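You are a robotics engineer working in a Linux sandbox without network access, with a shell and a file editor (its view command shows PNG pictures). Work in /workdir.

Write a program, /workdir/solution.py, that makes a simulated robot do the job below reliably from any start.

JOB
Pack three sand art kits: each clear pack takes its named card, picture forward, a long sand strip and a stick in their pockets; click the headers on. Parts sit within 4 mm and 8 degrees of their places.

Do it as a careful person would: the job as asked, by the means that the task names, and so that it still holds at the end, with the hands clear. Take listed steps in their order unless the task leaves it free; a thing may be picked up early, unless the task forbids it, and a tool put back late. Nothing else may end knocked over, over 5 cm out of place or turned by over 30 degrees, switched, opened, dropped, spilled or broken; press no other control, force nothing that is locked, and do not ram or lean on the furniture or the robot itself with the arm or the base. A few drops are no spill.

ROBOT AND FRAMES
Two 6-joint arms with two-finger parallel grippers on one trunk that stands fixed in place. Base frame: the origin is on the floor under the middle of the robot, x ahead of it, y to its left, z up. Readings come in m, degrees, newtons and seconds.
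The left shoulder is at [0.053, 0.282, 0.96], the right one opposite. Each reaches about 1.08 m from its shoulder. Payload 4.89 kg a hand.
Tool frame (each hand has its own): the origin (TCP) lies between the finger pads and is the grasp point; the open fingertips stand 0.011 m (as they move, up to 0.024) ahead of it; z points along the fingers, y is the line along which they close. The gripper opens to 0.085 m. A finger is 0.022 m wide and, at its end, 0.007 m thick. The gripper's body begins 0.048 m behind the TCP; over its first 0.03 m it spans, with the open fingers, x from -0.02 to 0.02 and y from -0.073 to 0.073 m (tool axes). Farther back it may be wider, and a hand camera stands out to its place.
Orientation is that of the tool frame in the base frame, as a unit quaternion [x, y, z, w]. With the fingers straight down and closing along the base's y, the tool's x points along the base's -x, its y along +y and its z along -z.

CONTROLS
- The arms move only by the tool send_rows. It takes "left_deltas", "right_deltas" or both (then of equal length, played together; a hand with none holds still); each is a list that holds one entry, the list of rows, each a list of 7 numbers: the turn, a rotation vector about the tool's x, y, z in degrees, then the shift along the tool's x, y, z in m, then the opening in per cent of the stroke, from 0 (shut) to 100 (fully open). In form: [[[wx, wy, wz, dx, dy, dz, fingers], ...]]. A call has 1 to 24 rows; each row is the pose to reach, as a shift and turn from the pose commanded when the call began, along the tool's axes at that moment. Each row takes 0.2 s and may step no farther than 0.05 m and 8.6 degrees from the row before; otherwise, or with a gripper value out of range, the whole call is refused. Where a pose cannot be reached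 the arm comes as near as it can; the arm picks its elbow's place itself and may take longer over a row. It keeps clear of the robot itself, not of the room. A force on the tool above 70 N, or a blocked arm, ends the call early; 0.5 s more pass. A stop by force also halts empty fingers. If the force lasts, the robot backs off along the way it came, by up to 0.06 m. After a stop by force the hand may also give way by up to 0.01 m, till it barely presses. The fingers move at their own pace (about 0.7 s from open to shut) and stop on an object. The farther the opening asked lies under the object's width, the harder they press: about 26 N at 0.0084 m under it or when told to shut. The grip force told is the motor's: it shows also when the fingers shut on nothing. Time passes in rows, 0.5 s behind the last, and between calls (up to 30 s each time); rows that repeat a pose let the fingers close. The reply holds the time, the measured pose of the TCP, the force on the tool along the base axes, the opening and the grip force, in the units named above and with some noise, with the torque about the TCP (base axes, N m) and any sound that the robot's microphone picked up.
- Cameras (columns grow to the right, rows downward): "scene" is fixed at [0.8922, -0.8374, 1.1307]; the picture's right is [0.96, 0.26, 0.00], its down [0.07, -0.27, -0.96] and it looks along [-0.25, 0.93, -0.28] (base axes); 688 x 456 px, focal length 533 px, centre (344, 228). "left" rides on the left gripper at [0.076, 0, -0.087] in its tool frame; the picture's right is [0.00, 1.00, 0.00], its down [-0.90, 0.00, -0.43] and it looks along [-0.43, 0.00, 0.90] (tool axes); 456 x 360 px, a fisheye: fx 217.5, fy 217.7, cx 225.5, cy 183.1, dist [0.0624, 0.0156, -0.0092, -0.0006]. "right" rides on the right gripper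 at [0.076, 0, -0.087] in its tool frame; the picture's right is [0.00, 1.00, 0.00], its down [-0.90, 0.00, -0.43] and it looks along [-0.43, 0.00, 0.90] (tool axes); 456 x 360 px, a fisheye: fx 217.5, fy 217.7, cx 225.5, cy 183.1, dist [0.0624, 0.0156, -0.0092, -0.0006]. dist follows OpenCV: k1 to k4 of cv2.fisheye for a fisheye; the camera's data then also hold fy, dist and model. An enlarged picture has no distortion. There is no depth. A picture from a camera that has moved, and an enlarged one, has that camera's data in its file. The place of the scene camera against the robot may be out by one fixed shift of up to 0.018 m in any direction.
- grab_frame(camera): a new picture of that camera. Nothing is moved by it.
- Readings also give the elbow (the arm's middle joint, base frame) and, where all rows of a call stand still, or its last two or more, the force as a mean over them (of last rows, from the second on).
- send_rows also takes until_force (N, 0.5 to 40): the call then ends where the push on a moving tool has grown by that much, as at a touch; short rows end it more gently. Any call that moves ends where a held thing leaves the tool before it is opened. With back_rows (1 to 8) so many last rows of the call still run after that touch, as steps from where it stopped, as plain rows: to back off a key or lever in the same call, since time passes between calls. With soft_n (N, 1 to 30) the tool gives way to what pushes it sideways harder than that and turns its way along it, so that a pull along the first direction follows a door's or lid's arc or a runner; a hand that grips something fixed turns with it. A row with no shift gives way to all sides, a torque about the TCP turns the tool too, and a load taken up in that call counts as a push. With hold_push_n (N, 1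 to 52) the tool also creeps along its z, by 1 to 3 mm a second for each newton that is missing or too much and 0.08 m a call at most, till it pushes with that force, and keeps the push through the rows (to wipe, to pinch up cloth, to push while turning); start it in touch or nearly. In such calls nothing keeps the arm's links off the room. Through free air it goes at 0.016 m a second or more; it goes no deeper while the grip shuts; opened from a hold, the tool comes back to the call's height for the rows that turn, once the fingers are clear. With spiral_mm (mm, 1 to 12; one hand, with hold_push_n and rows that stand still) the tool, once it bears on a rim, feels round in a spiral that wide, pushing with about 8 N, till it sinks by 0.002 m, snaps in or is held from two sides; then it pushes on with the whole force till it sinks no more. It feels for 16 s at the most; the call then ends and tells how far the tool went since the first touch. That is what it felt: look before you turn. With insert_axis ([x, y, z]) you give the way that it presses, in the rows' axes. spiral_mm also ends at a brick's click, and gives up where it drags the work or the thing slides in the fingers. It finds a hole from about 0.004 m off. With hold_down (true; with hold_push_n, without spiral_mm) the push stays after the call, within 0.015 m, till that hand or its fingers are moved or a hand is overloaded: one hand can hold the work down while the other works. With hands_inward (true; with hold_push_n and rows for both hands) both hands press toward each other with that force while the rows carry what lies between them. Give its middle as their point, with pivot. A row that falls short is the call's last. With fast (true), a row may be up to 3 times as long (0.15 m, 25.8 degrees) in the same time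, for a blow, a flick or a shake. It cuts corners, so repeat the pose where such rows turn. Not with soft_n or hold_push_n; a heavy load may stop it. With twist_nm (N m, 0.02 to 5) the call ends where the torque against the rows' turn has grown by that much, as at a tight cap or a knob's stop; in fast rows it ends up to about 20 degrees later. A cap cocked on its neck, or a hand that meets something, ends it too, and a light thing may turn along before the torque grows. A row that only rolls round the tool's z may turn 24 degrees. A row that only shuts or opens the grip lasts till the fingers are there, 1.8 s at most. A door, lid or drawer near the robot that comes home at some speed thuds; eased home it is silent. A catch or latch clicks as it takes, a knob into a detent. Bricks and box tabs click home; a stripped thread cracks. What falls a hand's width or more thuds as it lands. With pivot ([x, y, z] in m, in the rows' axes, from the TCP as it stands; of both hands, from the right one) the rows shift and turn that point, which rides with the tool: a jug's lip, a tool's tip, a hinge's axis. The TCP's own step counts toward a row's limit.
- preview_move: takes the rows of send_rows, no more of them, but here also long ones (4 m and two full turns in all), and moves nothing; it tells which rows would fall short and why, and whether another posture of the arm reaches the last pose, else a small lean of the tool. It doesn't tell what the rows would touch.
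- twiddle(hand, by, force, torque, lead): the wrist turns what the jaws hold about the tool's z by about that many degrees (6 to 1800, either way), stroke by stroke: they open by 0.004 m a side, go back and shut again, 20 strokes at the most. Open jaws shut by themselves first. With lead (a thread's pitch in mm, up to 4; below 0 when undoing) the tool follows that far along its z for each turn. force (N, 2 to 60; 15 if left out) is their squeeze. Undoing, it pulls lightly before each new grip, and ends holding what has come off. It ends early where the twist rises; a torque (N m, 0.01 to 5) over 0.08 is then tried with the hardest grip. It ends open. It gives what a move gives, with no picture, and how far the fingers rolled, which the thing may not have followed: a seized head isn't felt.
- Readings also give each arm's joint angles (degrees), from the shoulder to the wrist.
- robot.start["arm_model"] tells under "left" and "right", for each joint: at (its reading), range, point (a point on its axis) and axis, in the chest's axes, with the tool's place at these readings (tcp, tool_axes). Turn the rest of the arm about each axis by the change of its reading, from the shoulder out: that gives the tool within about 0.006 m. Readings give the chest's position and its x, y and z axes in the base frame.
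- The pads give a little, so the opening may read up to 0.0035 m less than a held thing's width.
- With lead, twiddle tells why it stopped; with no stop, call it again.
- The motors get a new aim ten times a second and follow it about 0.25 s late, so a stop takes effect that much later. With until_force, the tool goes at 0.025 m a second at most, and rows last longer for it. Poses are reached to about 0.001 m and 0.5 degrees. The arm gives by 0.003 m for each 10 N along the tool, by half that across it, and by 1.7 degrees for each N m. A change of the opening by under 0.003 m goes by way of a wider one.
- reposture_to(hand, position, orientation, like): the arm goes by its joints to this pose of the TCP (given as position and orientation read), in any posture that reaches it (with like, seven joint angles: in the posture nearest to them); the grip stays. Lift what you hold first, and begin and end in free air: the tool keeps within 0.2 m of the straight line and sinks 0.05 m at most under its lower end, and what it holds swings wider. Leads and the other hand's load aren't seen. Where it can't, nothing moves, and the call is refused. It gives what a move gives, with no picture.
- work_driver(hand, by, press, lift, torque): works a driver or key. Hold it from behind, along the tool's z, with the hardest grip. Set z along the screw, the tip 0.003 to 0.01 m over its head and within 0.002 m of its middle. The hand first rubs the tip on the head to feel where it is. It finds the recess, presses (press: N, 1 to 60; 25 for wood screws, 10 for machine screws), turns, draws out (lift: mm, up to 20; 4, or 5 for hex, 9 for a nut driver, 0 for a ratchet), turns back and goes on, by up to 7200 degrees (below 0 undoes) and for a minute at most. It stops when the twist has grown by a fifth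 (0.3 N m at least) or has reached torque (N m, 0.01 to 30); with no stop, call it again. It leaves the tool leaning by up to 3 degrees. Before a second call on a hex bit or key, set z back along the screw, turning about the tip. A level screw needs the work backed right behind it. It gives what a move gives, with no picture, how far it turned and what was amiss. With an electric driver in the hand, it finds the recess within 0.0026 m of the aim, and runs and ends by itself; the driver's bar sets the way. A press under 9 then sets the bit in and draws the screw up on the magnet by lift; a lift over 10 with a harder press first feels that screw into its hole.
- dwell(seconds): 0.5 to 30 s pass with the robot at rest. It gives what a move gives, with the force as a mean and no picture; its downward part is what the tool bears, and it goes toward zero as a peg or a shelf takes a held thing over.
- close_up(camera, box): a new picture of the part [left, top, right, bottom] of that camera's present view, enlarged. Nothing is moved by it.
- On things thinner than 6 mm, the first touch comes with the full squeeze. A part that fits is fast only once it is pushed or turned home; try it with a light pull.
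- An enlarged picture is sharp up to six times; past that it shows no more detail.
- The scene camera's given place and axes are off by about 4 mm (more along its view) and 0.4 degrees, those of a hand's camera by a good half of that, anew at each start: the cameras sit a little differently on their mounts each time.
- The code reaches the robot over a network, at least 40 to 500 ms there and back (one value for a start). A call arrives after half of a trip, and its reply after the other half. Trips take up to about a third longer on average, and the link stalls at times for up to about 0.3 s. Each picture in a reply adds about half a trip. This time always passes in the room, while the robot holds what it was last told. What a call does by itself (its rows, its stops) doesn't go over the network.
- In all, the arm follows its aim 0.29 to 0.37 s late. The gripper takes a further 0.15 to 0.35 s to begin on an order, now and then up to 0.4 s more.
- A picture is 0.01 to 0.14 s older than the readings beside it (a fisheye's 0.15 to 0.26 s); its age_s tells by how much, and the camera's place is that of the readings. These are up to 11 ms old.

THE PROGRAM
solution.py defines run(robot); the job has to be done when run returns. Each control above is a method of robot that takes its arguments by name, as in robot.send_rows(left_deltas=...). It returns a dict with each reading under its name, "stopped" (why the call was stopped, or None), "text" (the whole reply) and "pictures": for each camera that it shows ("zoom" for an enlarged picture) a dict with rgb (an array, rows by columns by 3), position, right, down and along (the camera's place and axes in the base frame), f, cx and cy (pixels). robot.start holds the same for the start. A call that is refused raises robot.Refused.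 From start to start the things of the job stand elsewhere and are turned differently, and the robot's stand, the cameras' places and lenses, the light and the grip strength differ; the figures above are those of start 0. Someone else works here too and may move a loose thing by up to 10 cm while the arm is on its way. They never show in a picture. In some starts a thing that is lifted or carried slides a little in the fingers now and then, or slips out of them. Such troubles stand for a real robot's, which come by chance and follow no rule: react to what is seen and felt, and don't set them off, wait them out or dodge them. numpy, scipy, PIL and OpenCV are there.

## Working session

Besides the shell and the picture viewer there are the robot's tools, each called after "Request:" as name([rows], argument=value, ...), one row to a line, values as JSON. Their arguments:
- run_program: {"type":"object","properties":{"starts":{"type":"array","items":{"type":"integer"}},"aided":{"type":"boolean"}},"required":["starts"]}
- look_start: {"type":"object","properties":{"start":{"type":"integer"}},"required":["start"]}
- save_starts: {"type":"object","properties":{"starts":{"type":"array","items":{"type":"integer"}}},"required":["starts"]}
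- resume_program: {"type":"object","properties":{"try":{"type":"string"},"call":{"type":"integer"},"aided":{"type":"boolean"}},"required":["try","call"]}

Start 0 reads:
clock: 0.0
left_position: [0.5803, 0.2607, 1.0763]
left_orientation: [0.0, 1.0, 0.0, 0.0]
left_wrist_force: [0.6, 0.4, -0.9]
left_moment: [0.0, 0.02, -0.05]
left_gripper_width: 0.0855
left_gripper_force: 0.0
left_joint angles: [2.7, 5.5, 0.0, 94.0, 99.5, 90.0, 2.8]
left_elbow: [0.0963, 0.4087, 1.3828]
right_position: [0.5269, -0.1909, 1.0953]
right_orientation: [0.0, 1.0, 0.0, 0.0]
right_wrist_force: [0.4, 0.6, -0.2]
right_moment: [-0.01, 0.0, 0.02]
right_gripper_width: 0.0852
right_gripper_force: 0.1
right_joint angles: [11.2, 1.8, 0.0, 95.2, 96.9, 90.0, 11.2]
right_elbow: [0.069, -0.4108, 1.3877]
chest position: [-0.0, -0.0, 0.9599]
chest axes: [[1.0, 0.0, 0.0], [0.0, 1.0, 0.0], [0.0, 0.0, 1.0]]
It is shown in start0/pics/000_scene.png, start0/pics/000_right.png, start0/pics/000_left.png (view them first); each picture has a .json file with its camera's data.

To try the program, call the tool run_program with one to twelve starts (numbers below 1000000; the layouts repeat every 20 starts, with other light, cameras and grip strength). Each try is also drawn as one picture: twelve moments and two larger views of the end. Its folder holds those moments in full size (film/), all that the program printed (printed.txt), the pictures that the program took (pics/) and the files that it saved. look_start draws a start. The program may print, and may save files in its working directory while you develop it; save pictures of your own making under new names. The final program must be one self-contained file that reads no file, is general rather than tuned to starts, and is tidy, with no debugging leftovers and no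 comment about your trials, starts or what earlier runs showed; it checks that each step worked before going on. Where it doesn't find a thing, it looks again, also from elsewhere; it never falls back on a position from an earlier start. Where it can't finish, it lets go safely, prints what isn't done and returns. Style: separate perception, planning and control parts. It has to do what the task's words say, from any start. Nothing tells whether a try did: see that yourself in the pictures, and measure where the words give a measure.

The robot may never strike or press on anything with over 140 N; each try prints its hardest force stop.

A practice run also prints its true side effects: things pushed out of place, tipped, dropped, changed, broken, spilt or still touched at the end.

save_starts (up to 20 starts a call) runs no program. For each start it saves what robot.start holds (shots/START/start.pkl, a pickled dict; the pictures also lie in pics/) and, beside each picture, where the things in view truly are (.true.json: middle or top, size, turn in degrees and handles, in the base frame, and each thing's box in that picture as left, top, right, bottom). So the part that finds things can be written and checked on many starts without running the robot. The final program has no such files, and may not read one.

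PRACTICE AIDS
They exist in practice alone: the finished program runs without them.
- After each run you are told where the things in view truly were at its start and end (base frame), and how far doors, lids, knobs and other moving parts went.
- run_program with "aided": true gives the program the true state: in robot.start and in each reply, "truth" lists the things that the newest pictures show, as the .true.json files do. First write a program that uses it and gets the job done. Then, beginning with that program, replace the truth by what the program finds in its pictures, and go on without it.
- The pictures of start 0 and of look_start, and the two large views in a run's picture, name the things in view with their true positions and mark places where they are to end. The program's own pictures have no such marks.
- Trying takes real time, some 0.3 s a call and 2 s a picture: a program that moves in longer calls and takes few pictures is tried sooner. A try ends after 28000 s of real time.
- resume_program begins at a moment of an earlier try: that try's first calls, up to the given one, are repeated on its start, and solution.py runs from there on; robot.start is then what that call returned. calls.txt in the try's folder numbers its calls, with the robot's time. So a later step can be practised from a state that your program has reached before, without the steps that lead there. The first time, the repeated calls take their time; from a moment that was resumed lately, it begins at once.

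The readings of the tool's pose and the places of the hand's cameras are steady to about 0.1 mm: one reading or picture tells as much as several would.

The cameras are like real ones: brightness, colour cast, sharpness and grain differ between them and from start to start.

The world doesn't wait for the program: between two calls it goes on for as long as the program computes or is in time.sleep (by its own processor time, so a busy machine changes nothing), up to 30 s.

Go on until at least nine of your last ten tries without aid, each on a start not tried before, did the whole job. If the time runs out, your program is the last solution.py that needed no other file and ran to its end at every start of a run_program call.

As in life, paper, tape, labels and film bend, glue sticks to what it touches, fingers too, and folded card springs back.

```bash
cd /workdir; ls -laR . | head -50; cat start0/pics/*.json; nproc; free -g; python3 -V
```

```text
.:
total 16
drwxr-xr-x  4 agent agent 4096 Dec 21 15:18 .
drwxr-xr-x 22 root  root  4096 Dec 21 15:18 ..
drwxr-xr-x  2 agent agent 4096 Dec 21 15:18 pics
drwxr-xr-x  3 agent agent 4096 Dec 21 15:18 start0

./pics:
total 8
drwxr-xr-x 2 agent agent 4096 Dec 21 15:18 .
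drwxr-xr-x 4 agent agent 4096 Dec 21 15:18 ..

./start0:
total 12
drwxr-xr-x 3 agent agent 4096 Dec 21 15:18 .
drwxr-xr-x 4 agent agent 4096 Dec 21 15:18 ..
drwxr-xr-x 2 agent agent 4096 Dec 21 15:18 pics

./start0/pics:
total 896
drwxr-xr-x 2 agent agent   4096 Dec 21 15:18 .
drwxr-xr-x 3 agent agent   4096 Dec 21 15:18 ..
-rw-r--r-- 1 agent agent    273 Jan  1  1970 000_left.json
-rw-r--r-- 1 agent agent 238722 Jan  1  1970 000_left.png
-rw-r--r-- 1 agent agent    273 Jan  1  1970 000_right.json
-rw-r--r-- 1 agent agent 231444 Jan  1  1970 000_right.png
-rw-r--r-- 1 agent agent    197 Jan  1  1970 000_scene.json
-rw-r--r-- 1 agent agent 420608 Jan  1  1970 000_scene.png
{"position": [0.5037, 0.2605, 1.1641], "right": [-0.0002, 1.0, -0.0004], "down": [0.9025, 0.0004, 0.4306], "along": [0.4306, -0.0003, -0.9025], "f": 217.5, "cx": 225.5, "cy": 183.1, "fy": 217.7, "dist": [0.0624, 0.0156, -0.0092, -0.0006], "model": "fisheye", "age_s": 0.21}{"position": [0.4511, -0.1902, 1.1825], "right": [0.0003, 1.0, 0.0008], "down": [0.9028, -0.0006, 0.4301], "along": [0.4301, 0.0006, -0.9028], "f": 217.5, "cx": 225.5, "cy": 183.1, "fy": 217.7, "dist": [0.0624, 0.0156, -0.0092, -0.0006], "model": "fisheye", "age_s": 0.183}{"position": [0.8922, -0.8374, 1.1307], "right": [0.9644, 0.2646, 0.0], "down": [0.073, -0.2661, -0.9612], "along": [-0.2543, 0.9269, -0.2759], "f": 532.6, "cx": 344.0, "cy": 228.0, "age_s": 0.039}2
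               total        used        free      shared  buff/cache   available
Mem:               3           0           3           0           0           3
Swap:              0           0           0
Python 3.13.15
```

View /workdir/start0/pics/000_scene.png

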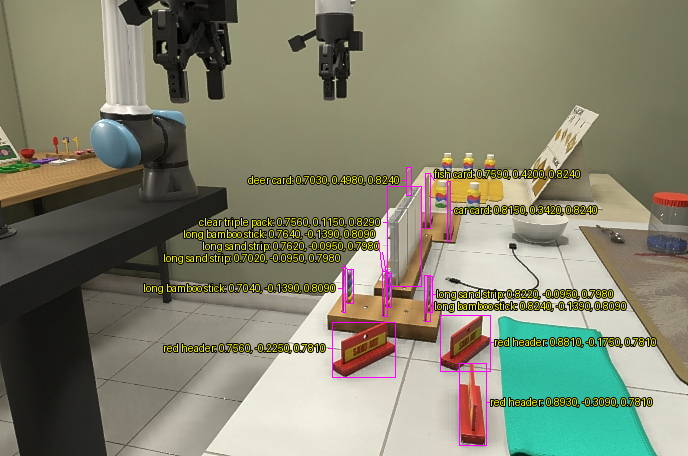

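View /workdir/start0/pics/000_right.png

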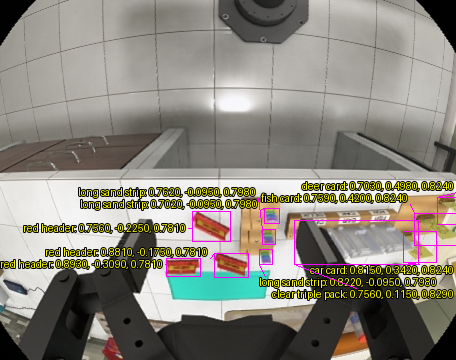

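View /workdir/start0/pics/000_left.png

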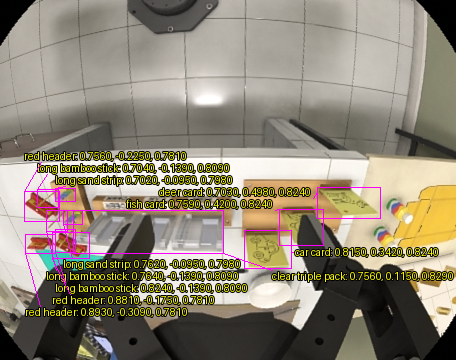

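Request:
save_starts(starts=[0,1,2,3,4,5,6,7,8,9,10,11,12,13,14,15,16,17,18,19])

```text
shots/0: start.pkl, pics/000_scene.true.json, pics/000_right.true.json, pics/000_left.true.json
shots/1: start.pkl, pics/000_scene.true.json, pics/000_right.true.json, pics/000_left.true.json
shots/2: start.pkl, pics/000_scene.true.json, pics/000_right.true.json, pics/000_left.true.json
shots/3: start.pkl, pics/000_scene.true.json, pics/000_right.true.json, pics/000_left.true.json
shots/4: start.pkl, pics/000_scene.true.json, pics/000_right.true.json, pics/000_left.true.json
shots/5: start.pkl, pics/000_scene.true.json, pics/000_right.true.json, pics/000_left.true.json
shots/6: start.pkl, pics/000_scene.true.json, pics/000_right.true.json, pics/000_left.true.json
shots/7: start.pkl, pics/000_scene.true.json, pics/000_right.true.json, pics/000_left.true.json
shots/8: start.pkl, pics/000_scene.true.json, pics/000_right.true.json, pics/000_left.true.json
shots/9: start.pkl, pics/000_scene.true.json, pics/000_right.true.json, pics/000_left.true.json
shots/10: start.pkl, pics/000_scene.true.json, pics/000_right.true.json, pics/000_left.true.json
shots/11: start.pkl, pics/000_scene.true.json, pics/000_right.true.json, pics/000_left.true.json
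shots/12: start.pkl, pics/000_scene.true.json, pics/000_right.true.json, pics/000_left.true.json
shots/13: start.pkl, pics/000_scene.true.json, pics/000_right.true.json, pics/000_left.true.json
shots/14: start.pkl, pics/000_scene.true.json, pics/000_right.true.json, pics/000_left.true.json
shots/15: start.pkl, pics/000_scene.true.json, pics/000_right.true.json, pics/000_left.true.json
shots/16: start.pkl, pics/000_scene.true.json, pics/000_right.true.json, pics/000_left.true.json
shots/17: start.pkl, pics/000_scene.true.json, pics/000_right.true.json, pics/000_left.true.json
shots/18: start.pkl, pics/000_scene.true.json, pics/000_right.true.json, pics/000_left.true.json
shots/19: start.pkl, pics/000_scene.true.json, pics/000_right.true.json, pics/000_left.true.json
```

Request:
look_start(start=1)

```text
clock: 0.0
left_position: [0.5537, 0.2645, 1.1131]
left_orientation: [0.0, 1.0, 0.0, 0.0]
left_wrist_force: [0.5, 0.4, -0.4]
left_moment: [-0.01, -0.01, 0.0]
left_gripper_width: 0.0853
left_gripper_force: 0.0
left_joint angles: [2.5, 1.2, 0.0, 93.2, 94.4, 90.0, 2.5]
left_elbow: [0.0665, 0.4123, 1.3829]
right_position: [0.5353, -0.1657, 1.1108]
right_orientation: [0.0, 1.0, 0.001, 0.001]
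right_wrist_force: [0.3, 0.9, 0.0]
right_moment: [0.01, 0.02, 0.03]
right_gripper_width: 0.0851
right_gripper_force: 0.0
right_joint angles: [13.7, 4.2, 0.0, 90.3, 94.6, 89.9, 13.8]
right_elbow: [0.0866, -0.4059, 1.3834]
chest position: [0.0002, 0.0001, 0.9602]
chest axes: [[1.0, -0.0002, 0.0], [0.0002, 1.0, 0.0], [0.0, 0.0, 1.0]]
pictures: runs/002_start1/pics/000_scene.png, runs/002_start1/pics/000_right.png, runs/002_start1/pics/000_left.png
```

```bash
cd /workdir; ls -R shots/0 runs; cat shots/0/pics/000_scene.true.json; echo; cat shots/0/pics/000_left.true.json; python3 -c "
import pickle
s=pickle.load(open('shots/0/start.pkl','rb'))
for k,v in s.items():
    if k!='pictures': print(k,':',v)
for k,v in s['pictures'].items():
    print(k,{a:(b if a!='rgb' else b.shape) for a,b in v.items()})
"
```

```text
runs:
002_start1

runs/002_start1:
pics

runs/002_start1/pics:
000_left.json
000_left.png
000_right.json
000_right.png
000_scene.json
000_scene.png

shots/0:
pics
start.pkl

shots/0/pics:
000_left.json
000_left.png
000_left.true.json
000_right.json
000_right.png
000_right.true.json
000_scene.json
000_scene.png
000_scene.true.json
{"time_s": 0.0, "things": [{"name": "fish card", "centre": [0.759, 0.42, 0.824], "size": [0.077, 0.001, 0.118], "yaw": -90.0, "tilt": 3, "foot_top_z": [0.765, 0.883], "box": [425, 173, 430, 228]}, {"name": "car card", "centre": [0.815, 0.342, 0.824], "size": [0.077, 0.001, 0.118], "yaw": -90.0, "tilt": 3, "foot_top_z": [0.765, 0.883], "box": [447, 181, 450, 241]}, {"name": "deer card", "centre": [0.703, 0.498, 0.824], "size": [0.077, 0.001, 0.118], "yaw": -90.0, "tilt": 3, "foot_top_z": [0.765, 0.883], "box": [406, 167, 411, 195]}, {"name": "long sand strip", "centre": [0.702, -0.095, 0.798], "size": [0.023, 0.006, 0.068], "yaw": -90.0,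 "tilt": 0, "foot_top_z": [0.764, 0.832], "box": [347, 269, 353, 303]}, {"name": "long bamboo stick", "centre": [0.704, -0.139, 0.809], "size": [0.003, 0.003, 0.09], "yaw": -90.0, "tilt": 3, "foot_top_z": [0.764, 0.854], "box": [342, 267, 345, 312]}, {"name": "long sand strip", "centre": [0.762, -0.095, 0.798], "size": [0.023, 0.006, 0.068], "yaw": -90.0, "tilt": 0, "foot_top_z": [0.764, 0.832], "box": [386, 273, 391, 307]}, {"name": "long bamboo stick", "centre": [0.764, -0.139, 0.809], "size": [0.003, 0.003, 0.09], "yaw": -90.0, "tilt": 3, "foot_top_z": [0.764, 0.854], "box": [382, 271, 387, 316]}, {"name": "long sand strip", "centre": [0.822, -0.095, 0.798], "size": [0.023, 0.006, 0.068], "yaw": -90.0, "tilt": 0, "foot_top_z": [0.764, 0.832], "box": [427, 276, 432, 312]}, {"name": "long bamboo stick", "centre": [0.824, -0.139, 0.809], "size": [0.003, 0.003, 0.09], "yaw": -90.0, "tilt": 3, "foot_top_z": [0.764, 0.854], "box": [424, 275, 430, 321]}, {"name": "red header", "centre": [0.881, -0.175, 0.781], "size": [0.091, 0.024, 0.042], "yaw": -116.0, "tilt": 0, "foot_top_z": [0.76, 0.802], "box": [440, 315, 490, 371]}, {"name": "red header", "centre": [0.893, -0.309, 0.781], "size": [0.091, 0.024, 0.042], "yaw": 95.0, "tilt": 0, "foot_top_z": [0.76, 0.802], "box": [459, 363, 486, 445]}, {"name": "red header", "centre": [0.756, -0.225, 0.781], "size": [0.091, 0.024, 0.042], "yaw": 57.0, "tilt": 0, "foot_top_z": [0.76, 0.802], "box": [332, 322, 395, 377]}, {"name": "clear triple pack", "centre": [0.756, 0.115, 0.829], "size": [0.28, 0.018, 0.126], "yaw": -90.0, "tilt": 2, "foot_top_z": [0.766, 0.892], "box": [387, 186, 421, 286]}]}
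{"time_s": 0.0, "things": [{"name": "fish card", "centre": [0.759, 0.42, 0.824], "size": [0.077, 0.001, 0.118], "yaw": -90.0, "tilt": 3, "foot_top_z": [0.765, 0.883], "box": [279, 209, 323, 245]}, {"name": "car card", "centre": [0.815, 0.342, 0.824], "size": [0.077, 0.001, 0.118], "yaw": -90.0, "tilt": 3, "foot_top_z": [0.765, 0.883], "box": [244, 230, 291, 268]}, {"name": "deer card", "centre": [0.703, 0.498, 0.824], "size": [0.077, 0.001, 0.118], "yaw": -90.0, "tilt": 3, "foot_top_z": [0.765, 0.883], "box": [317, 187, 380, 218]}, {"name": "long sand strip", "centre": [0.702, -0.095, 0.798], "size": [0.023, 0.006, 0.068], "yaw": -90.0, "tilt": 0, "foot_top_z": [0.764, 0.832], "box": [55, 188, 75, 201]}, {"name": "long bamboo stick", "centre": [0.704, -0.139, 0.809], "size": [0.003, 0.003, 0.09], "yaw": -90.0, "tilt": 3, "foot_top_z": [0.764, 0.854], "box": [37, 189, 58, 207]}, {"name": "long sand strip", "centre": [0.762, -0.095, 0.798], "size": [0.023, 0.006, 0.068], "yaw": -90.0, "tilt": 0, "foot_top_z": [0.764, 0.832], "box": [63, 210, 82, 224]}, {"name": "long bamboo stick", "centre": [0.764, -0.139, 0.809], "size": [0.003, 0.003, 0.09], "yaw": -90.0, "tilt": 3, "foot_top_z": [0.764, 0.854], "box": [46, 210, 67, 231]}, {"name": "long sand strip", "centre": [0.822, -0.095, 0.798], "size": [0.023, 0.006, 0.068], "yaw": -90.0, "tilt": 0, "foot_top_z": [0.764, 0.832]}, {"name": "long bamboo stick", "centre": [0.824, -0.139, 0.809], "size": [0.003, 0.003, 0.09], "yaw": -90.0, "tilt": 3, "foot_top_z": [0.764, 0.854], "box": [55, 229, 75, 252]}, {"name": "red header", "centre": [0.881, -0.175, 0.781], "size": [0.091, 0.024, 0.042], "yaw": -116.0, "tilt": 0, "foot_top_z": [0.76, 0.802], "box": [52, 232, 89, 258]}, {"name": "red header", "centre": [0.893, -0.309, 0.781], "size":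 [0.091, 0.024, 0.042], "yaw": 95.0, "tilt": 0, "foot_top_z": [0.76, 0.802], "box": [25, 234, 55, 253]}, {"name": "red header", "centre": [0.756, -0.225, 0.781], "size": [0.091, 0.024, 0.042], "yaw": 57.0, "tilt": 0, "foot_top_z": [0.76, 0.802], "box": [24, 191, 59, 221]}, {"name": "clear triple pack", "centre": [0.756, 0.115, 0.829], "size": [0.28, 0.018, 0.126], "yaw": -90.0, "tilt": 2, "foot_top_z": [0.766, 0.892], "box": [73, 210, 223, 253]}]}stopped : None
text : clock: 0.0
left_position: [0.5803, 0.2607, 1.0763]
left_orientation: [0.0, 1.0, 0.0, 0.0]
left_wrist_force: [0.6, 0.4, -0.9]
left_moment: [0.0, 0.02, -0.05]
left_gripper_width: 0.0855
left_gripper_force: 0.0
left_joint angles: [2.7, 5.5, 0.0, 94.0, 99.5, 90.0, 2.8]
left_elbow: [0.0963, 0.4087, 1.3828]
right_position: [0.5269, -0.1909, 1.0953]
right_orientation: [0.0, 1.0, 0.0, 0.0]
right_wrist_force: [0.4, 0.6, -0.2]
right_moment: [-0.01, 0.0, 0.02]
right_gripper_width: 0.0852
right_gripper_force: 0.1
right_joint angles: [11.2, 1.8, 0.0, 95.2, 96.9, 90.0, 11.2]
right_elbow: [0.069, -0.4108, 1.3877]
chest position: [-0.0, -0.0, 0.9599]
chest axes: [[1.0, 0.0, 0.0], [0.0, 1.0, 0.0], [0.0, 0.0, 1.0]]
clock : 0.0
left_position : [0.5803, 0.2607, 1.0763]
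left_orientation : [0.0, 1.0, 0.0, 0.0]
left_wrist_force : [0.6, 0.4, -0.9]
left_moment : [0.0, 0.02, -0.05]
left_gripper_width : 0.0855
left_gripper_force : 0.0
left_joint angles : [2.7, 5.5, 0.0, 94.0, 99.5, 90.0, 2.8]
left_elbow : [0.0963, 0.4087, 1.3828]
right_position : [0.5269, -0.1909, 1.0953]
right_orientation : [0.0, 1.0, 0.0, 0.0]
right_wrist_force : [0.4, 0.6, -0.2]
right_moment : [-0.01, 0.0, 0.02]
right_gripper_width : 0.0852
right_gripper_force : 0.1
right_joint angles : [11.2, 1.8, 0.0, 95.2, 96.9, 90.0, 11.2]
right_elbow : [0.069, -0.4108, 1.3877]
chest position : [-0.0, -0.0, 0.9599]
chest axes : [[1.0, 0.0, 0.0], [0.0, 1.0, 0.0], [0.0, 0.0, 1.0]]
arm_model : {'left': {'at': [2.75, 5.48, 0.0, 94.02, 99.51, 89.98, 2.76], 'range': [[-170.0, 170.0], [-95.0, 112.0], [0.0, 0.0], [2.0, 164.0], [-66.0, 273.0], [-170.0, 170.0], [-175.0, 175.0]], 'point': [[0.06, 0.42, 0.0], [0.0534, 0.2822, 0.0], [0.0534, 0.2822, 0.0], [0.1002, 0.4111, 0.4231], [0.4864, 0.3925, 0.3584], [0.4803, 0.2657, 0.3584], [0.5802, 0.2609, 0.2584]], 'axis': [[0.0, 0.0, -1.0], [0.0479, 0.9989, 0.0], [0.0, 0.0, 0.0], [0.0479, 0.9989, 0.0], [-0.0479, -0.9989, 0.0], [0.9989, -0.0479, 0.0002], [-0.0002, 0.0003, 1.0]], 'slides': [False, False, False, False, False, False, False], 'tcp': [0.5802, 0.2608, 0.1164], 'tool_axes': [[-1.0, -0.0002, -0.0002], [-0.0002, 1.0, -0.0003], [0.0002, -0.0003, -1.0]]}, 'right': {'at': [11.19, 1.81, 0.0, 95.15, 96.95, 89.96, 11.18], 'range': [[-170.0, 170.0], [-95.0, 112.0], [0.0, 0.0], [2.0, 164.0], [-66.0, 273.0], [-170.0, 170.0], [-175.0, 175.0]], 'point': [[0.06, -0.42, 0.0], [0.0332, -0.2846, 0.0], [0.0332, -0.2846, 0.0], [0.0718, -0.4105, 0.4248], [0.4536, -0.335, 0.3772], [0.4289, -0.2104, 0.3772], [0.527, -0.191, 0.2772]], 'axis': [[0.0, 0.0, 1.0], [-0.1941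, 0.981, 0.0], [0.0, 0.0, 0.0], [-0.1941, 0.981, 0.0], [0.1941, -0.981, 0.0], [-0.981, -0.1941, 0.0003], [-0.0004, 0.0005, -1.0]], 'slides': [False, False, False, False, False, False, False], 'tcp': [0.5269, -0.1909, 0.1352], 'tool_axes': [[-1.0, -0.0001, 0.0004], [-0.0001, 1.0, 0.0005], [-0.0004, 0.0005, -1.0]]}}
scene {'position': array([ 0.8922, -0.8374,  1.1307]), 'right': array([0.9644, 0.2646, 0.    ]), 'down': array([ 0.073 , -0.2661, -0.9612]), 'along': array([-0.2543,  0.9269, -0.2759]), 'f': 532.6, 'cx': 344.0, 'cy': 228.0, 'age_s': 0.039, 'rgb': (456, 688, 3)}
right {'position': array([ 0.4511, -0.1902,  1.1825]), 'right': array([3.e-04, 1.e+00, 8.e-04]), 'down': array([ 9.028e-01, -6.000e-04,  4.301e-01]), 'along': array([ 4.301e-01,  6.000e-04, -9.028e-01]), 'f': 217.5, 'cx': 225.5, 'cy': 183.1, 'fy': 217.7, 'dist': array([ 0.0624,  0.0156, -0.0092, -0.0006]), 'model': 'fisheye', 'age_s': 0.183, 'rgb': (360, 456, 3)}
left {'position': array([0.5037, 0.2605, 1.1641]), 'right': array([-2.e-04,  1.e+00, -4.e-04]), 'down': array([9.025e-01, 4.000e-04, 4.306e-01]), 'along': array([ 4.306e-01, -3.000e-04, -9.025e-01]), 'f': 217.5, 'cx': 225.5, 'cy': 183.1, 'fy': 217.7, 'dist': array([ 0.0624,  0.0156, -0.0092, -0.0006]), 'model': 'fisheye', 'age_s': 0.21, 'rgb': (360, 456, 3)}
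```

View /workdir/runs/002_start1/pics/000_scene.png

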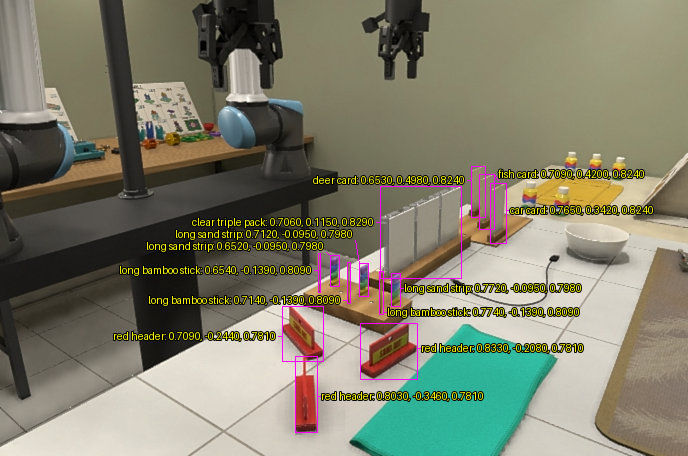

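```bash
cd /workdir; python3 -c "
import json,pickle
for i in range(20):
    seen={}
    for c in ['scene','left','right']:
        for t in json.load(open(f'shots/{i}/pics/000_{c}.true.json'))['things']:
            seen[(t['name'],tuple(t['centre']))]=t
    s=pickle.load(open(f'shots/{i}/start.pkl','rb'))
    print('==',i,s['left_position'],s['right_position'],s['pictures']['scene']['position'],s['pictures']['scene']['f'],s['pictures']['left']['f'])
    for k,t in sorted(seen.items()):
        print('   ',t['name'],t['centre'],t['size'],t['yaw'],t['tilt'],t['foot_top_z'], {a:b for a,b in t.items() if a not in ('name','centre','size','yaw','tilt','foot_top_z','box')} or '')
" > layouts.txt; head -150 layouts.txt
```

```text
== 0 [0.5803, 0.2607, 1.0763] [0.5269, -0.1909, 1.0953] [ 0.8922 -0.8374  1.1307] 532.6 217.5
    car card [0.815, 0.342, 0.824] [0.077, 0.001, 0.118] -90.0 3 [0.765, 0.883] 
    clear triple pack [0.756, 0.115, 0.829] [0.28, 0.018, 0.126] -90.0 2 [0.766, 0.892] 
    deer card [0.703, 0.498, 0.824] [0.077, 0.001, 0.118] -90.0 3 [0.765, 0.883] 
    fish card [0.759, 0.42, 0.824] [0.077, 0.001, 0.118] -90.0 3 [0.765, 0.883] 
    long bamboo stick [0.704, -0.139, 0.809] [0.003, 0.003, 0.09] -90.0 3 [0.764, 0.854] 
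    long bamboo stick [0.764, -0.139, 0.809] [0.003, 0.003, 0.09] -90.0 3 [0.764, 0.854] 
    long bamboo stick [0.824, -0.139, 0.809] [0.003, 0.003, 0.09] -90.0 3 [0.764, 0.854] 
    long sand strip [0.702, -0.095, 0.798] [0.023, 0.006, 0.068] -90.0 0 [0.764, 0.832] 
    long sand strip [0.762, -0.095, 0.798] [0.023, 0.006, 0.068] -90.0 0 [0.764, 0.832] 
    long sand strip [0.822, -0.095, 0.798] [0.023, 0.006, 0.068] -90.0 0 [0.764, 0.832] 
    red header [0.756, -0.225, 0.781] [0.091, 0.024, 0.042] 57.0 0 [0.76, 0.802] 
    red header [0.881, -0.175, 0.781] [0.091, 0.024, 0.042] -116.0 0 [0.76, 0.802] 
    red header [0.893, -0.309, 0.781] [0.091, 0.024, 0.042] 95.0 0 [0.76, 0.802] 
== 1 [0.5537, 0.2645, 1.1131] [0.5353, -0.1657, 1.1108] [ 1.1476 -0.7258  1.1646] 516.7 217.5
    car card [0.765, 0.342, 0.824] [0.077, 0.001, 0.118] -90.0 3 [0.765, 0.883] 
    clear triple pack [0.706, 0.115, 0.829] [0.28, 0.018, 0.126] -90.0 2 [0.766, 0.892] 
    deer card [0.653, 0.498, 0.824] [0.077, 0.001, 0.118] -90.0 3 [0.765, 0.883] 
    fish card [0.709, 0.42, 0.824] [0.077, 0.001, 0.118] -90.0 3 [0.765, 0.883] 
    long bamboo stick [0.654, -0.139, 0.809] [0.003, 0.003, 0.09] -90.0 3 [0.764, 0.854] 
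    long bamboo stick [0.714, -0.139, 0.809] [0.003, 0.003, 0.09] -90.0 3 [0.764, 0.854] 
    long bamboo stick [0.774, -0.139, 0.809] [0.003, 0.003, 0.09] -90.0 3 [0.764, 0.854] 
    long sand strip [0.652, -0.095, 0.798] [0.023, 0.006, 0.068] -90.0 0 [0.764, 0.832] 
    long sand strip [0.712, -0.095, 0.798] [0.023, 0.006, 0.068] -90.0 0 [0.764, 0.832] 
    long sand strip [0.772, -0.095, 0.798] [0.023, 0.006, 0.068] -90.0 0 [0.764, 0.832] 
    red header [0.709, -0.244, 0.781] [0.091, 0.024, 0.042] -24.0 0 [0.76, 0.802] 
    red header [0.803, -0.346, 0.781] [0.091, 0.024, 0.042] -48.0 0 [0.76, 0.802] 
    red header [0.833, -0.208, 0.781] [0.091, 0.024, 0.042] 83.0 0 [0.76, 0.802] 
== 2 [0.5116, 0.2295, 1.1486] [0.5099, -0.2321, 1.1241] [ 0.216  -0.7871  1.3097] 622.1 217.5
    car card [0.765, 0.242, 0.824] [0.077, 0.001, 0.118] -90.0 3 [0.765, 0.883] 
    clear triple pack [0.706, 0.015, 0.829] [0.28, 0.018, 0.126] -90.0 2 [0.766, 0.892] 
    deer card [0.653, 0.398, 0.824] [0.077, 0.001, 0.118] -90.0 3 [0.765, 0.883] 
    fish card [0.709, 0.32, 0.824] [0.077, 0.001, 0.118] -90.0 3 [0.765, 0.883] 
    long bamboo stick [0.654, -0.239, 0.809] [0.003, 0.003, 0.09] -90.0 3 [0.764, 0.854] 
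    long bamboo stick [0.714, -0.239, 0.809] [0.003, 0.003, 0.09] -90.0 3 [0.764, 0.854] 
    long bamboo stick [0.774, -0.239, 0.809] [0.003, 0.003, 0.09] -90.0 3 [0.764, 0.854] 
    long sand strip [0.652, -0.195, 0.798] [0.023, 0.006, 0.068] -90.0 0 [0.764, 0.832] 
    long sand strip [0.712, -0.195, 0.798] [0.023, 0.006, 0.068] -90.0 0 [0.764, 0.832] 
    long sand strip [0.772, -0.195, 0.798] [0.023, 0.006, 0.068] -90.0 0 [0.764, 0.832] 
    red header [0.617, -0.085, 0.781] [0.091, 0.024, 0.042] -85.0 0 [0.76, 0.802] 
    red header [0.73, -0.403, 0.781] [0.091, 0.024, 0.042] -127.0 0 [0.76, 0.802] 
    red header [0.831, -0.314, 0.781] [0.091, 0.024, 0.042] -94.0 0 [0.76, 0.802] 
== 3 [0.5545, 0.0816, 1.1059] [0.6907, -0.408, 1.067] [ 1.145  -0.7371  1.2029] 525.8 217.5
    car card [0.715, 0.192, 0.824] [0.077, 0.001, 0.118] -90.0 3 [0.765, 0.883] 
    clear triple pack [0.656, -0.035, 0.829] [0.28, 0.018, 0.126] -90.0 2 [0.766, 0.892] 
    deer card [0.603, 0.348, 0.824] [0.077, 0.001, 0.118] -90.0 3 [0.765, 0.883] 
    fish card [0.659, 0.27, 0.824] [0.077, 0.001, 0.118] -90.0 3 [0.765, 0.883] Traceback (most recent call last):
  File "<string>", line 11, in <module>
    print('   ',t['name'],t['centre'],t['size'],t['yaw'],t['tilt'],t['foot_top_z'], {a:b for a,b in t.items() if a not in ('name','centre','size','yaw','tilt','foot_top_z','box')} or '')
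                                      ~^^^^^^^^
KeyError: 'size'
```

```bash
cd /workdir; mkdir -p dev; python3 -c "
import pickle,numpy as np,cv2
ims=[pickle.load(open(f'shots/{i}/start.pkl','rb'))['pictures']['scene']['rgb'] for i in range(20)]
for k in range(0,20,6):
    sub=ims[k:k+6]
    while len(sub)<6: sub.append(np.zeros_like(ims[0]))
    m=np.vstack([np.hstack(sub[j:j+2]) for j in (0,2,4)])
    cv2.imwrite(f'dev/sc{k}.png',m[:,:,::-1])
"
```

```text
(no output)
```

```bash
cd /workdir; python3 -c "
import json,pickle
for i in range(20):
    seen={}
    for c in ['scene','left','right']:
        for t in json.load(open(f'shots/{i}/pics/000_{c}.true.json'))['things']:
            k=(t['name'],tuple(t.get('centre',t.get('top',[]))))
            seen[k]=t
    s=pickle.load(open(f'shots/{i}/start.pkl','rb'))
    print('==',i,s['left_position'],s['right_position'],s['pictures']['scene']['position'],s['pictures']['scene']['f'],s['pictures']['left']['f'])
    for k,t in sorted(seen.items()):
        if 'size' not in t: print('   ??',t); continue
        if 'stick' in t['name'] or 'strip' in t['name']:
            print('   ',t['name'][5:],t['centre'],t['yaw'],t['tilt'],end=';')
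        else:
            print('   ',t['name'],t['centre'],t['yaw'],t['tilt'], {a:b for a,b in t.items() if a not in ('name','centre','size','yaw','tilt','foot_top_z','box')} or '',end=';')
    print()
" > layouts.txt; tail -n +7 layouts.txt | sed 's/  */ /g'
```

```text
== 3 [0.5545, 0.0816, 1.1059] [0.6907, -0.408, 1.067] [ 1.145 -0.7371 1.2029] 525.8 217.5
 car card [0.715, 0.192, 0.824] -90.0 3 ; clear triple pack [0.656, -0.035, 0.829] -90.0 2 ; deer card [0.603, 0.348, 0.824] -90.0 3 ; fish card [0.659, 0.27, 0.824] -90.0 3 ; ?? {'name': 'green mat', 'centre': [0.898, -0.364, 0.761], 'corners': [[0.973, -0.515, 0.761], [0.964, -0.215, 0.761], [0.823, -0.215, 0.761], [0.832, -0.516, 0.761]], 'top_z': 0.769, 'box': [173, 192, 317, 247]}
 bamboo stick [0.604, -0.289, 0.809] -90.0 3; bamboo stick [0.664, -0.289, 0.809] -90.0 3; bamboo stick [0.724, -0.289, 0.809] -90.0 3; sand strip [0.602, -0.245, 0.798] -90.0 0; sand strip [0.662, -0.245, 0.798] -90.0 0; sand strip [0.722, -0.245, 0.798] -90.0 0; red header [0.653, -0.442, 0.781] 102.0 0 ; red header [0.781, -0.374, 0.781] 91.0 0 ; red header [0.796, -0.26, 0.781] 87.0 0 ; small usb plug [0.746, -0.073, 0.763] -30.0 0 ;
== 4 [0.5368, 0.1624, 1.1688] [0.615, -0.4242, 1.1624] [ 0.1316 -0.6556 1.1805] 626.4 217.5
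 car card [0.865, 0.242, 0.824] -90.0 3 ; deer card [0.753, 0.398, 0.824] -90.0 3 ; fish card [0.809, 0.32, 0.824] -90.0 3 ; bamboo stick [0.754, -0.239, 0.809] -90.0 3; bamboo stick [0.814, -0.239, 0.809] -90.0 3; bamboo stick [0.874, -0.239, 0.809] -90.0 3; sand strip [0.752, -0.195, 0.798] -90.0 0; sand strip [0.812, -0.195, 0.798] -90.0 0; sand strip [0.872, -0.195, 0.798] -90.0 0; red header [0.851, -0.415, 0.781] 3.0 0 ; red header [0.873, -0.298, 0.781] -137.0 0 ; red header [0.943, -0.106, 0.781] -18.0 0 ;
== 5 [0.5483, 0.1163, 1.1493] [0.5037, -0.371, 1.1654] [ 0.1618 -0.7316 1.3186] 626.4 217.5
 car card [0.865, 0.142, 0.824] -90.0 3 ; deer card [0.753, 0.298, 0.824] -90.0 3 ; fish card [0.809, 0.22, 0.824] -90.0 3 ; bamboo stick [0.754, -0.339, 0.809] -90.0 3; bamboo stick [0.814, -0.339, 0.809] -90.0 3; bamboo stick [0.874, -0.339, 0.809] -90.0 3; sand strip [0.752, -0.295, 0.798] -90.0 0; sand strip [0.812, -0.295, 0.798] -90.0 0; sand strip [0.872, -0.295, 0.798] -90.0 0; red header [0.749, -0.472, 0.781] 92.0 0 ; red header [0.934, -0.47, 0.781] 87.0 0 ; red header [0.952, -0.235, 0.781] 11.0 0 ;
== 6 [0.5761, 0.2322, 1.0673] [0.5249, -0.1972, 1.1472] [1.3883 0.6285 1.1903] 605.4 217.5
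 car card [0.765, 0.342, 0.824] -90.0 3 ; clear triple pack [0.706, 0.115, 0.829] -90.0 2 ; deer card [0.653, 0.498, 0.824] -90.0 3 ; fish card [0.709, 0.42, 0.824] -90.0 3 ; bamboo stick [0.654, -0.139, 0.809] -90.0 3; bamboo stick [0.714, -0.139, 0.809] -90.0 3; bamboo stick [0.774, -0.139, 0.809] -90.0 3; sand strip [0.652, -0.095, 0.798] -90.0 0; sand strip [0.712, -0.095, 0.798] -90.0 0; sand strip [0.772, -0.095, 0.798] -90.0 0; red header [0.642, -0.257, 0.781] 102.0 0 ; red header [0.734, -0.213, 0.781] 17.0 0 ; red header [0.841, -0.259, 0.781] -88.0 0 ; small usb plug [0.796, 0.077, 0.763] -30.0 0 ;
== 7 [0.5313, 0.1784, 1.117] [0.6013, -0.2453, 1.1185] [ 1.2954 -0.69 1.2853] 521.4 217.5
 car card [0.865, 0.292, 0.824] -90.0 3 ; clear triple pack [0.806, 0.065, 0.829] -90.0 2 ; deer card [0.753, 0.448, 0.824] -90.0 3 ; fish card [0.809, 0.37, 0.824] -90.0 3 ; bamboo stick [0.754, -0.189, 0.809] -90.0 3; bamboo stick [0.814, -0.189, 0.809] -90.0 3; bamboo stick [0.874, -0.189, 0.809] -90.0 3; sand strip [0.752, -0.145, 0.798] -90.0 0; sand strip [0.812, -0.145, 0.798] -90.0 0; sand strip [0.872, -0.145, 0.798] -90.0 0; red header [0.727, -0.031, 0.781] 120.0 0 ; red header [0.803, -0.428, 0.781] -66.0 0 ; red header [0.909, -0.305, 0.781] 120.0 0 ;
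== 8 [0.5901, 0.1477, 1.1153] [0.5423, -0.2571, 1.1541] [1.4736 0.3933 1.2618] 555.9 217.5
 car card [0.815, 0.242, 0.824] -90.0 3 ; clear triple pack [0.756, 0.015, 0.829] -90.0 2 ; deer card [0.703, 0.398, 0.824] -90.0 3 ; fish card [0.759, 0.32, 0.824] -90.0 3 ; bamboo stick [0.704, -0.239, 0.809] -90.0 3; bamboo stick [0.764, -0.239, 0.809] -90.0 3; bamboo stick [0.824, -0.239, 0.809] -90.0 3; sand strip [0.702, -0.195, 0.798] -90.0 0; sand strip [0.762, -0.195, 0.798] -90.0 0; sand strip [0.822, -0.195, 0.798] -90.0 0; red header [0.726, -0.321, 0.781] 11.0 0 ; red header [0.728, -0.449, 0.781] 137.0 0 ; red header [0.883, -0.391, 0.781] -119.0 0 ;
== 9 [0.5859, 0.1832, 1.0793] [0.6234, -0.3139, 1.0926] [ 0.9976 -0.846 1.326 ] 469.5 217.5
 car card [0.715, 0.192, 0.824] -90.0 3 ; clear triple pack [0.656, -0.035, 0.829] -90.0 2 ; deer card [0.603, 0.348, 0.824] -90.0 3 ; fish card [0.659, 0.27, 0.824] -90.0 3 ; ?? {'name': 'green mat', 'centre': [0.898, -0.364, 0.761], 'corners': [[0.973, -0.515, 0.761], [0.964, -0.215, 0.761], [0.823, -0.215, 0.761], [0.832, -0.516, 0.761]], 'top_z': 0.769, 'box': [141, 212, 269, 260]}
 large usb plug [0.855, 0.154, 0.763] -90.0 0 ; bamboo stick [0.604, -0.289, 0.809] -90.0 3; bamboo stick [0.664, -0.289, 0.809] -90.0 3; bamboo stick [0.724, -0.289, 0.809] -90.0 3; sand strip [0.602, -0.245, 0.798] -90.0 0; sand strip [0.662, -0.245, 0.798] -90.0 0; sand strip [0.722, -0.245, 0.798] -90.0 0; red header [0.649, -0.437, 0.781] -53.0 0 ; red header [0.778, -0.204, 0.781] 122.0 0 ; red header [0.785, -0.453, 0.781] 88.0 0 ; small usb plug [0.746, -0.073, 0.763] -30.0 0 ;
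== 10 [0.4593, 0.1186, 1.1739] [0.5075, -0.2376, 1.1121] [ 1.0902 -0.7096 1.1716] 528.3 217.5
 car card [0.765, 0.292, 0.824] -90.0 3 ; clear triple pack [0.706, 0.065, 0.829] -90.0 2 ; deer card [0.653, 0.448, 0.824] -90.0 3 ; fish card [0.709, 0.37, 0.824] -90.0 3 ; bamboo stick [0.654, -0.189, 0.809] -90.0 3; bamboo stick [0.714, -0.189, 0.809] -90.0 3; bamboo stick [0.774, -0.189, 0.809] -90.0 3; sand strip [0.652, -0.145, 0.798] -90.0 0; sand strip [0.712, -0.145, 0.798] -90.0 0; sand strip [0.772, -0.145, 0.798] -90.0 0; red header [0.725, -0.325, 0.781] 55.0 0 ; red header [0.825, -0.06, 0.781] -4.0 0 ; red header [0.828, -0.218, 0.781] 76.0 0 ;
== 11 [0.5932, 0.1497, 1.0803] [0.5093, -0.234, 1.1602] [ 1.0612 -0.6499 1.2811] 522.8 217.5
 car card [0.765, 0.242, 0.824] -90.0 3 ; clear triple pack [0.706, 0.015, 0.829] -90.0 2 ; deer card [0.653, 0.398, 0.824] -90.0 3 ; fish card [0.709, 0.32, 0.824] -90.0 3 ; large usb plug [0.905, 0.204, 0.763] -90.0 0 ; bamboo stick [0.654, -0.239, 0.809] -90.0 3; bamboo stick [0.714, -0.239, 0.809] -90.0 3; bamboo stick [0.774, -0.239, 0.809] -90.0 3; sand strip [0.652, -0.195, 0.798] -90.0 0; sand strip [0.712, -0.195, 0.798] -90.0 0; sand strip [0.772, -0.195, 0.798] -90.0 0; red header [0.645, -0.104, 0.781] -88.0 0 ; red header [0.682, -0.311, 0.781] -154.0 0 ; red header [0.846, -0.121, 0.781] -80.0 0 ; small usb plug [0.796, -0.023, 0.763] -30.0 0 ;
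== 12 [0.5373, 0.1599, 1.1074] [0.4517, -0.3319, 1.1567] [1.4866 0.3053 1.3006] 572.3 217.5
 car card [0.815, 0.192, 0.824] -90.0 3 ; clear triple pack [0.756, -0.035, 0.829] -90.0 2 ; deer card [0.703, 0.348, 0.824] -90.0 3 ; fish card [0.759, 0.27, 0.824] -90.0 3 ; bamboo stick [0.704, -0.289, 0.809] -90.0 3; bamboo stick [0.764, -0.289, 0.809] -90.0 3; bamboo stick [0.824, -0.289, 0.809] -90.0 3; sand strip [0.702, -0.245, 0.798] -90.0 0; sand strip [0.762, -0.245, 0.798] -90.0 0; sand strip [0.822, -0.245, 0.798] -90.0 0; red header [0.7, -0.389, 0.781] -88.0 0 ; red header [0.827, -0.37, 0.781] -3.0 0 ; red header [0.844, -0.454, 0.781] -115.0 0 ;
== 13 [0.4674, 0.0796, 1.141] [0.5567, -0.3483, 1.1236] [1.4461 0.3127 1.3207] 598.4 217.5
 car card [0.815, 0.142, 0.824] -90.0 3 ; clear triple pack [0.756, -0.085, 0.829] -90.0 2 ; deer card [0.703, 0.298, 0.824] -90.0 3 ; fish card [0.759, 0.22, 0.824] -90.0 3 ; bamboo stick [0.704, -0.339, 0.809] -90.0 3; bamboo stick [0.764, -0.339, 0.809] -90.0 3; bamboo stick [0.824, -0.339, 0.809] -90.0 3; sand strip [0.702, -0.295, 0.798] -90.0 0; sand strip [0.762, -0.295, 0.798] -90.0 0; sand strip [0.822, -0.295, 0.798] -90.0 0; red header [0.695, -0.432, 0.781] -89.0 0 ; red header [0.763, -0.432, 0.781] -87.0 0 ; red header [0.848, -0.474, 0.781] 66.0 0 ;
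== 14 [0.5331, 0.1728, 1.1723] [0.5983, -0.36, 1.159] [ 1.0007 -1.1953 1.2155] 626.4 217.5
 car card [0.815, 0.242, 0.824] -90.0 3 ; clear triple pack [0.756, 0.015, 0.829] -90.0 2 ; deer card [0.703, 0.398, 0.824] -90.0 3 ; fish card [0.759, 0.32, 0.824] -90.0 3 ; bamboo stick [0.704, -0.239, 0.809] -90.0 3; bamboo stick [0.764, -0.239, 0.809] -90.0 3; bamboo stick [0.824, -0.239, 0.809] -90.0 3; sand strip [0.702, -0.195, 0.798] -90.0 0; sand strip [0.762, -0.195, 0.798] -90.0 0; sand strip [0.822, -0.195, 0.798] -90.0 0; red header [0.734, -0.397, 0.781] 33.0 0 ; red header [0.815, -0.323, 0.781] 97.0 0 ; red header [0.893, -0.247, 0.781] -79.0 0 ;
== 15 [0.4706, 0.059, 1.1384] [0.6598, -0.3745, 1.1091] [ 1.1819 -0.8526 1.2019] 511.1 217.5
 car card [0.865, 0.192, 0.824] -90.0 3 ; deer card [0.753, 0.348, 0.824] -90.0 3 ; fish card [0.809, 0.27, 0.824] -90.0 3 ; bamboo stick [0.754, -0.289, 0.809] -90.0 3; bamboo stick [0.814, -0.289, 0.809] -90.0 3; bamboo stick [0.874, -0.289, 0.809] -90.0 3; sand strip [0.752, -0.245, 0.798] -90.0 0; sand strip [0.812, -0.245, 0.798] -90.0 0; sand strip [0.872, -0.245, 0.798] -90.0 0; red header [0.756, -0.132, 0.781] -98.0 0 ; red header [0.849, -0.466, 0.781] 71.0 0 ; red header [0.929, -0.165, 0.781] 19.0 0 ;
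== 16 [0.5281, 0.1881, 1.1726] [0.5459, -0.2545, 1.0884] [ 1.6266 -0.0942 1.3098] 559.8 217.5
 car card [0.915, 0.242, 0.824] -90.0 3 ; deer card [0.803, 0.398, 0.824] -90.0 3 ; fish card [0.859, 0.32, 0.824] -90.0 3 ; bamboo stick [0.804, -0.239, 0.809] -90.0 3; bamboo stick [0.864, -0.239, 0.809] -90.0 3; bamboo stick [0.924, -0.239, 0.809] -90.0 3; sand strip [0.802, -0.195, 0.798] -90.0 0; sand strip [0.862, -0.195, 0.798] -90.0 0; sand strip [0.922, -0.195, 0.798] -90.0 0; red header [0.791, -0.369, 0.781] -108.0 0 ; red header [0.849, -0.407, 0.781] -87.0 0 ; red header [0.922, -0.413, 0.781] 95.0 0 ;
== 17 [0.5695, 0.2474, 1.167] [0.6259, -0.2433, 1.1071] [1.4464 0.4783 1.1954] 573.6 217.5
 car card [0.765, 0.342, 0.824] -90.0 3 ; clear triple pack [0.706, 0.115, 0.829] -90.0 2 ; deer card [0.653, 0.498, 0.824] -90.0 3 ; fish card [0.709, 0.42, 0.824] -90.0 3 ; bamboo stick [0.654, -0.139, 0.809] -90.0 3; bamboo stick [0.714, -0.139, 0.809] -90.0 3; bamboo stick [0.774, -0.139, 0.809] -90.0 3; sand strip [0.652, -0.095, 0.798] -90.0 0; sand strip [0.712, -0.095, 0.798] -90.0 0; sand strip [0.772, -0.095, 0.798] -90.0 0; red header [0.696, -0.342, 0.781] -33.0 0 ; red header [0.803, 0.001, 0.781] 123.0 0 ; red header [0.819, -0.229, 0.781] 58.0 0 ;
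== 18 [0.5166, 0.2178, 1.1359] [0.5129, -0.2255, 1.089] [ 1.494 -0.3899 1.3519] 539.0 217.5
 car card [0.865, 0.292, 0.824] -90.0 3 ; clear triple pack [0.806, 0.065, 0.829] -90.0 2 ; deer card [0.753, 0.448, 0.824] -90.0 3 ; fish card [0.809, 0.37, 0.824] -90.0 3 ; bamboo stick [0.754, -0.189, 0.809] -90.0 3; bamboo stick [0.814, -0.189, 0.809] -90.0 3; bamboo stick [0.874, -0.189, 0.809] -90.0 3; sand strip [0.752, -0.145, 0.798] -90.0 0; sand strip [0.812, -0.145, 0.798] -90.0 0; sand strip [0.872, -0.145, 0.798] -90.0 0; red header [0.794, -0.316, 0.781] -57.0 0 ; red header [0.805, -0.106, 0.781] 179.0 0 ; red header [0.92, -0.348, 0.781] 113.0 0 ;
== 19 [0.5381, 0.1575, 1.1121] [0.5522, -0.2399, 1.1335] [ 1.4964 -0.2679 1.1669] 584.9 217.5
 car card [0.765, 0.292, 0.824] -90.0 3 ; clear triple pack [0.706, 0.065, 0.829] -90.0 2 ; deer card [0.653, 0.448, 0.824] -90.0 3 ; fish card [0.709, 0.37, 0.824] -90.0 3 ; bamboo stick [0.654, -0.189, 0.809] -90.0 3; bamboo stick [0.714, -0.189, 0.809] -90.0 3; bamboo stick [0.774, -0.189, 0.809] -90.0 3; sand strip [0.652, -0.145, 0.798] -90.0 0; sand strip [0.712, -0.145, 0.798] -90.0 0; sand strip [0.772, -0.145, 0.798] -90.0 0; red header [0.67, -0.401, 0.781] 95.0 0 ; red header [0.798, -0.315, 0.781] -138.0 0 ; red header [0.834, -0.13, 0.781] -94.0 0 ;
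```

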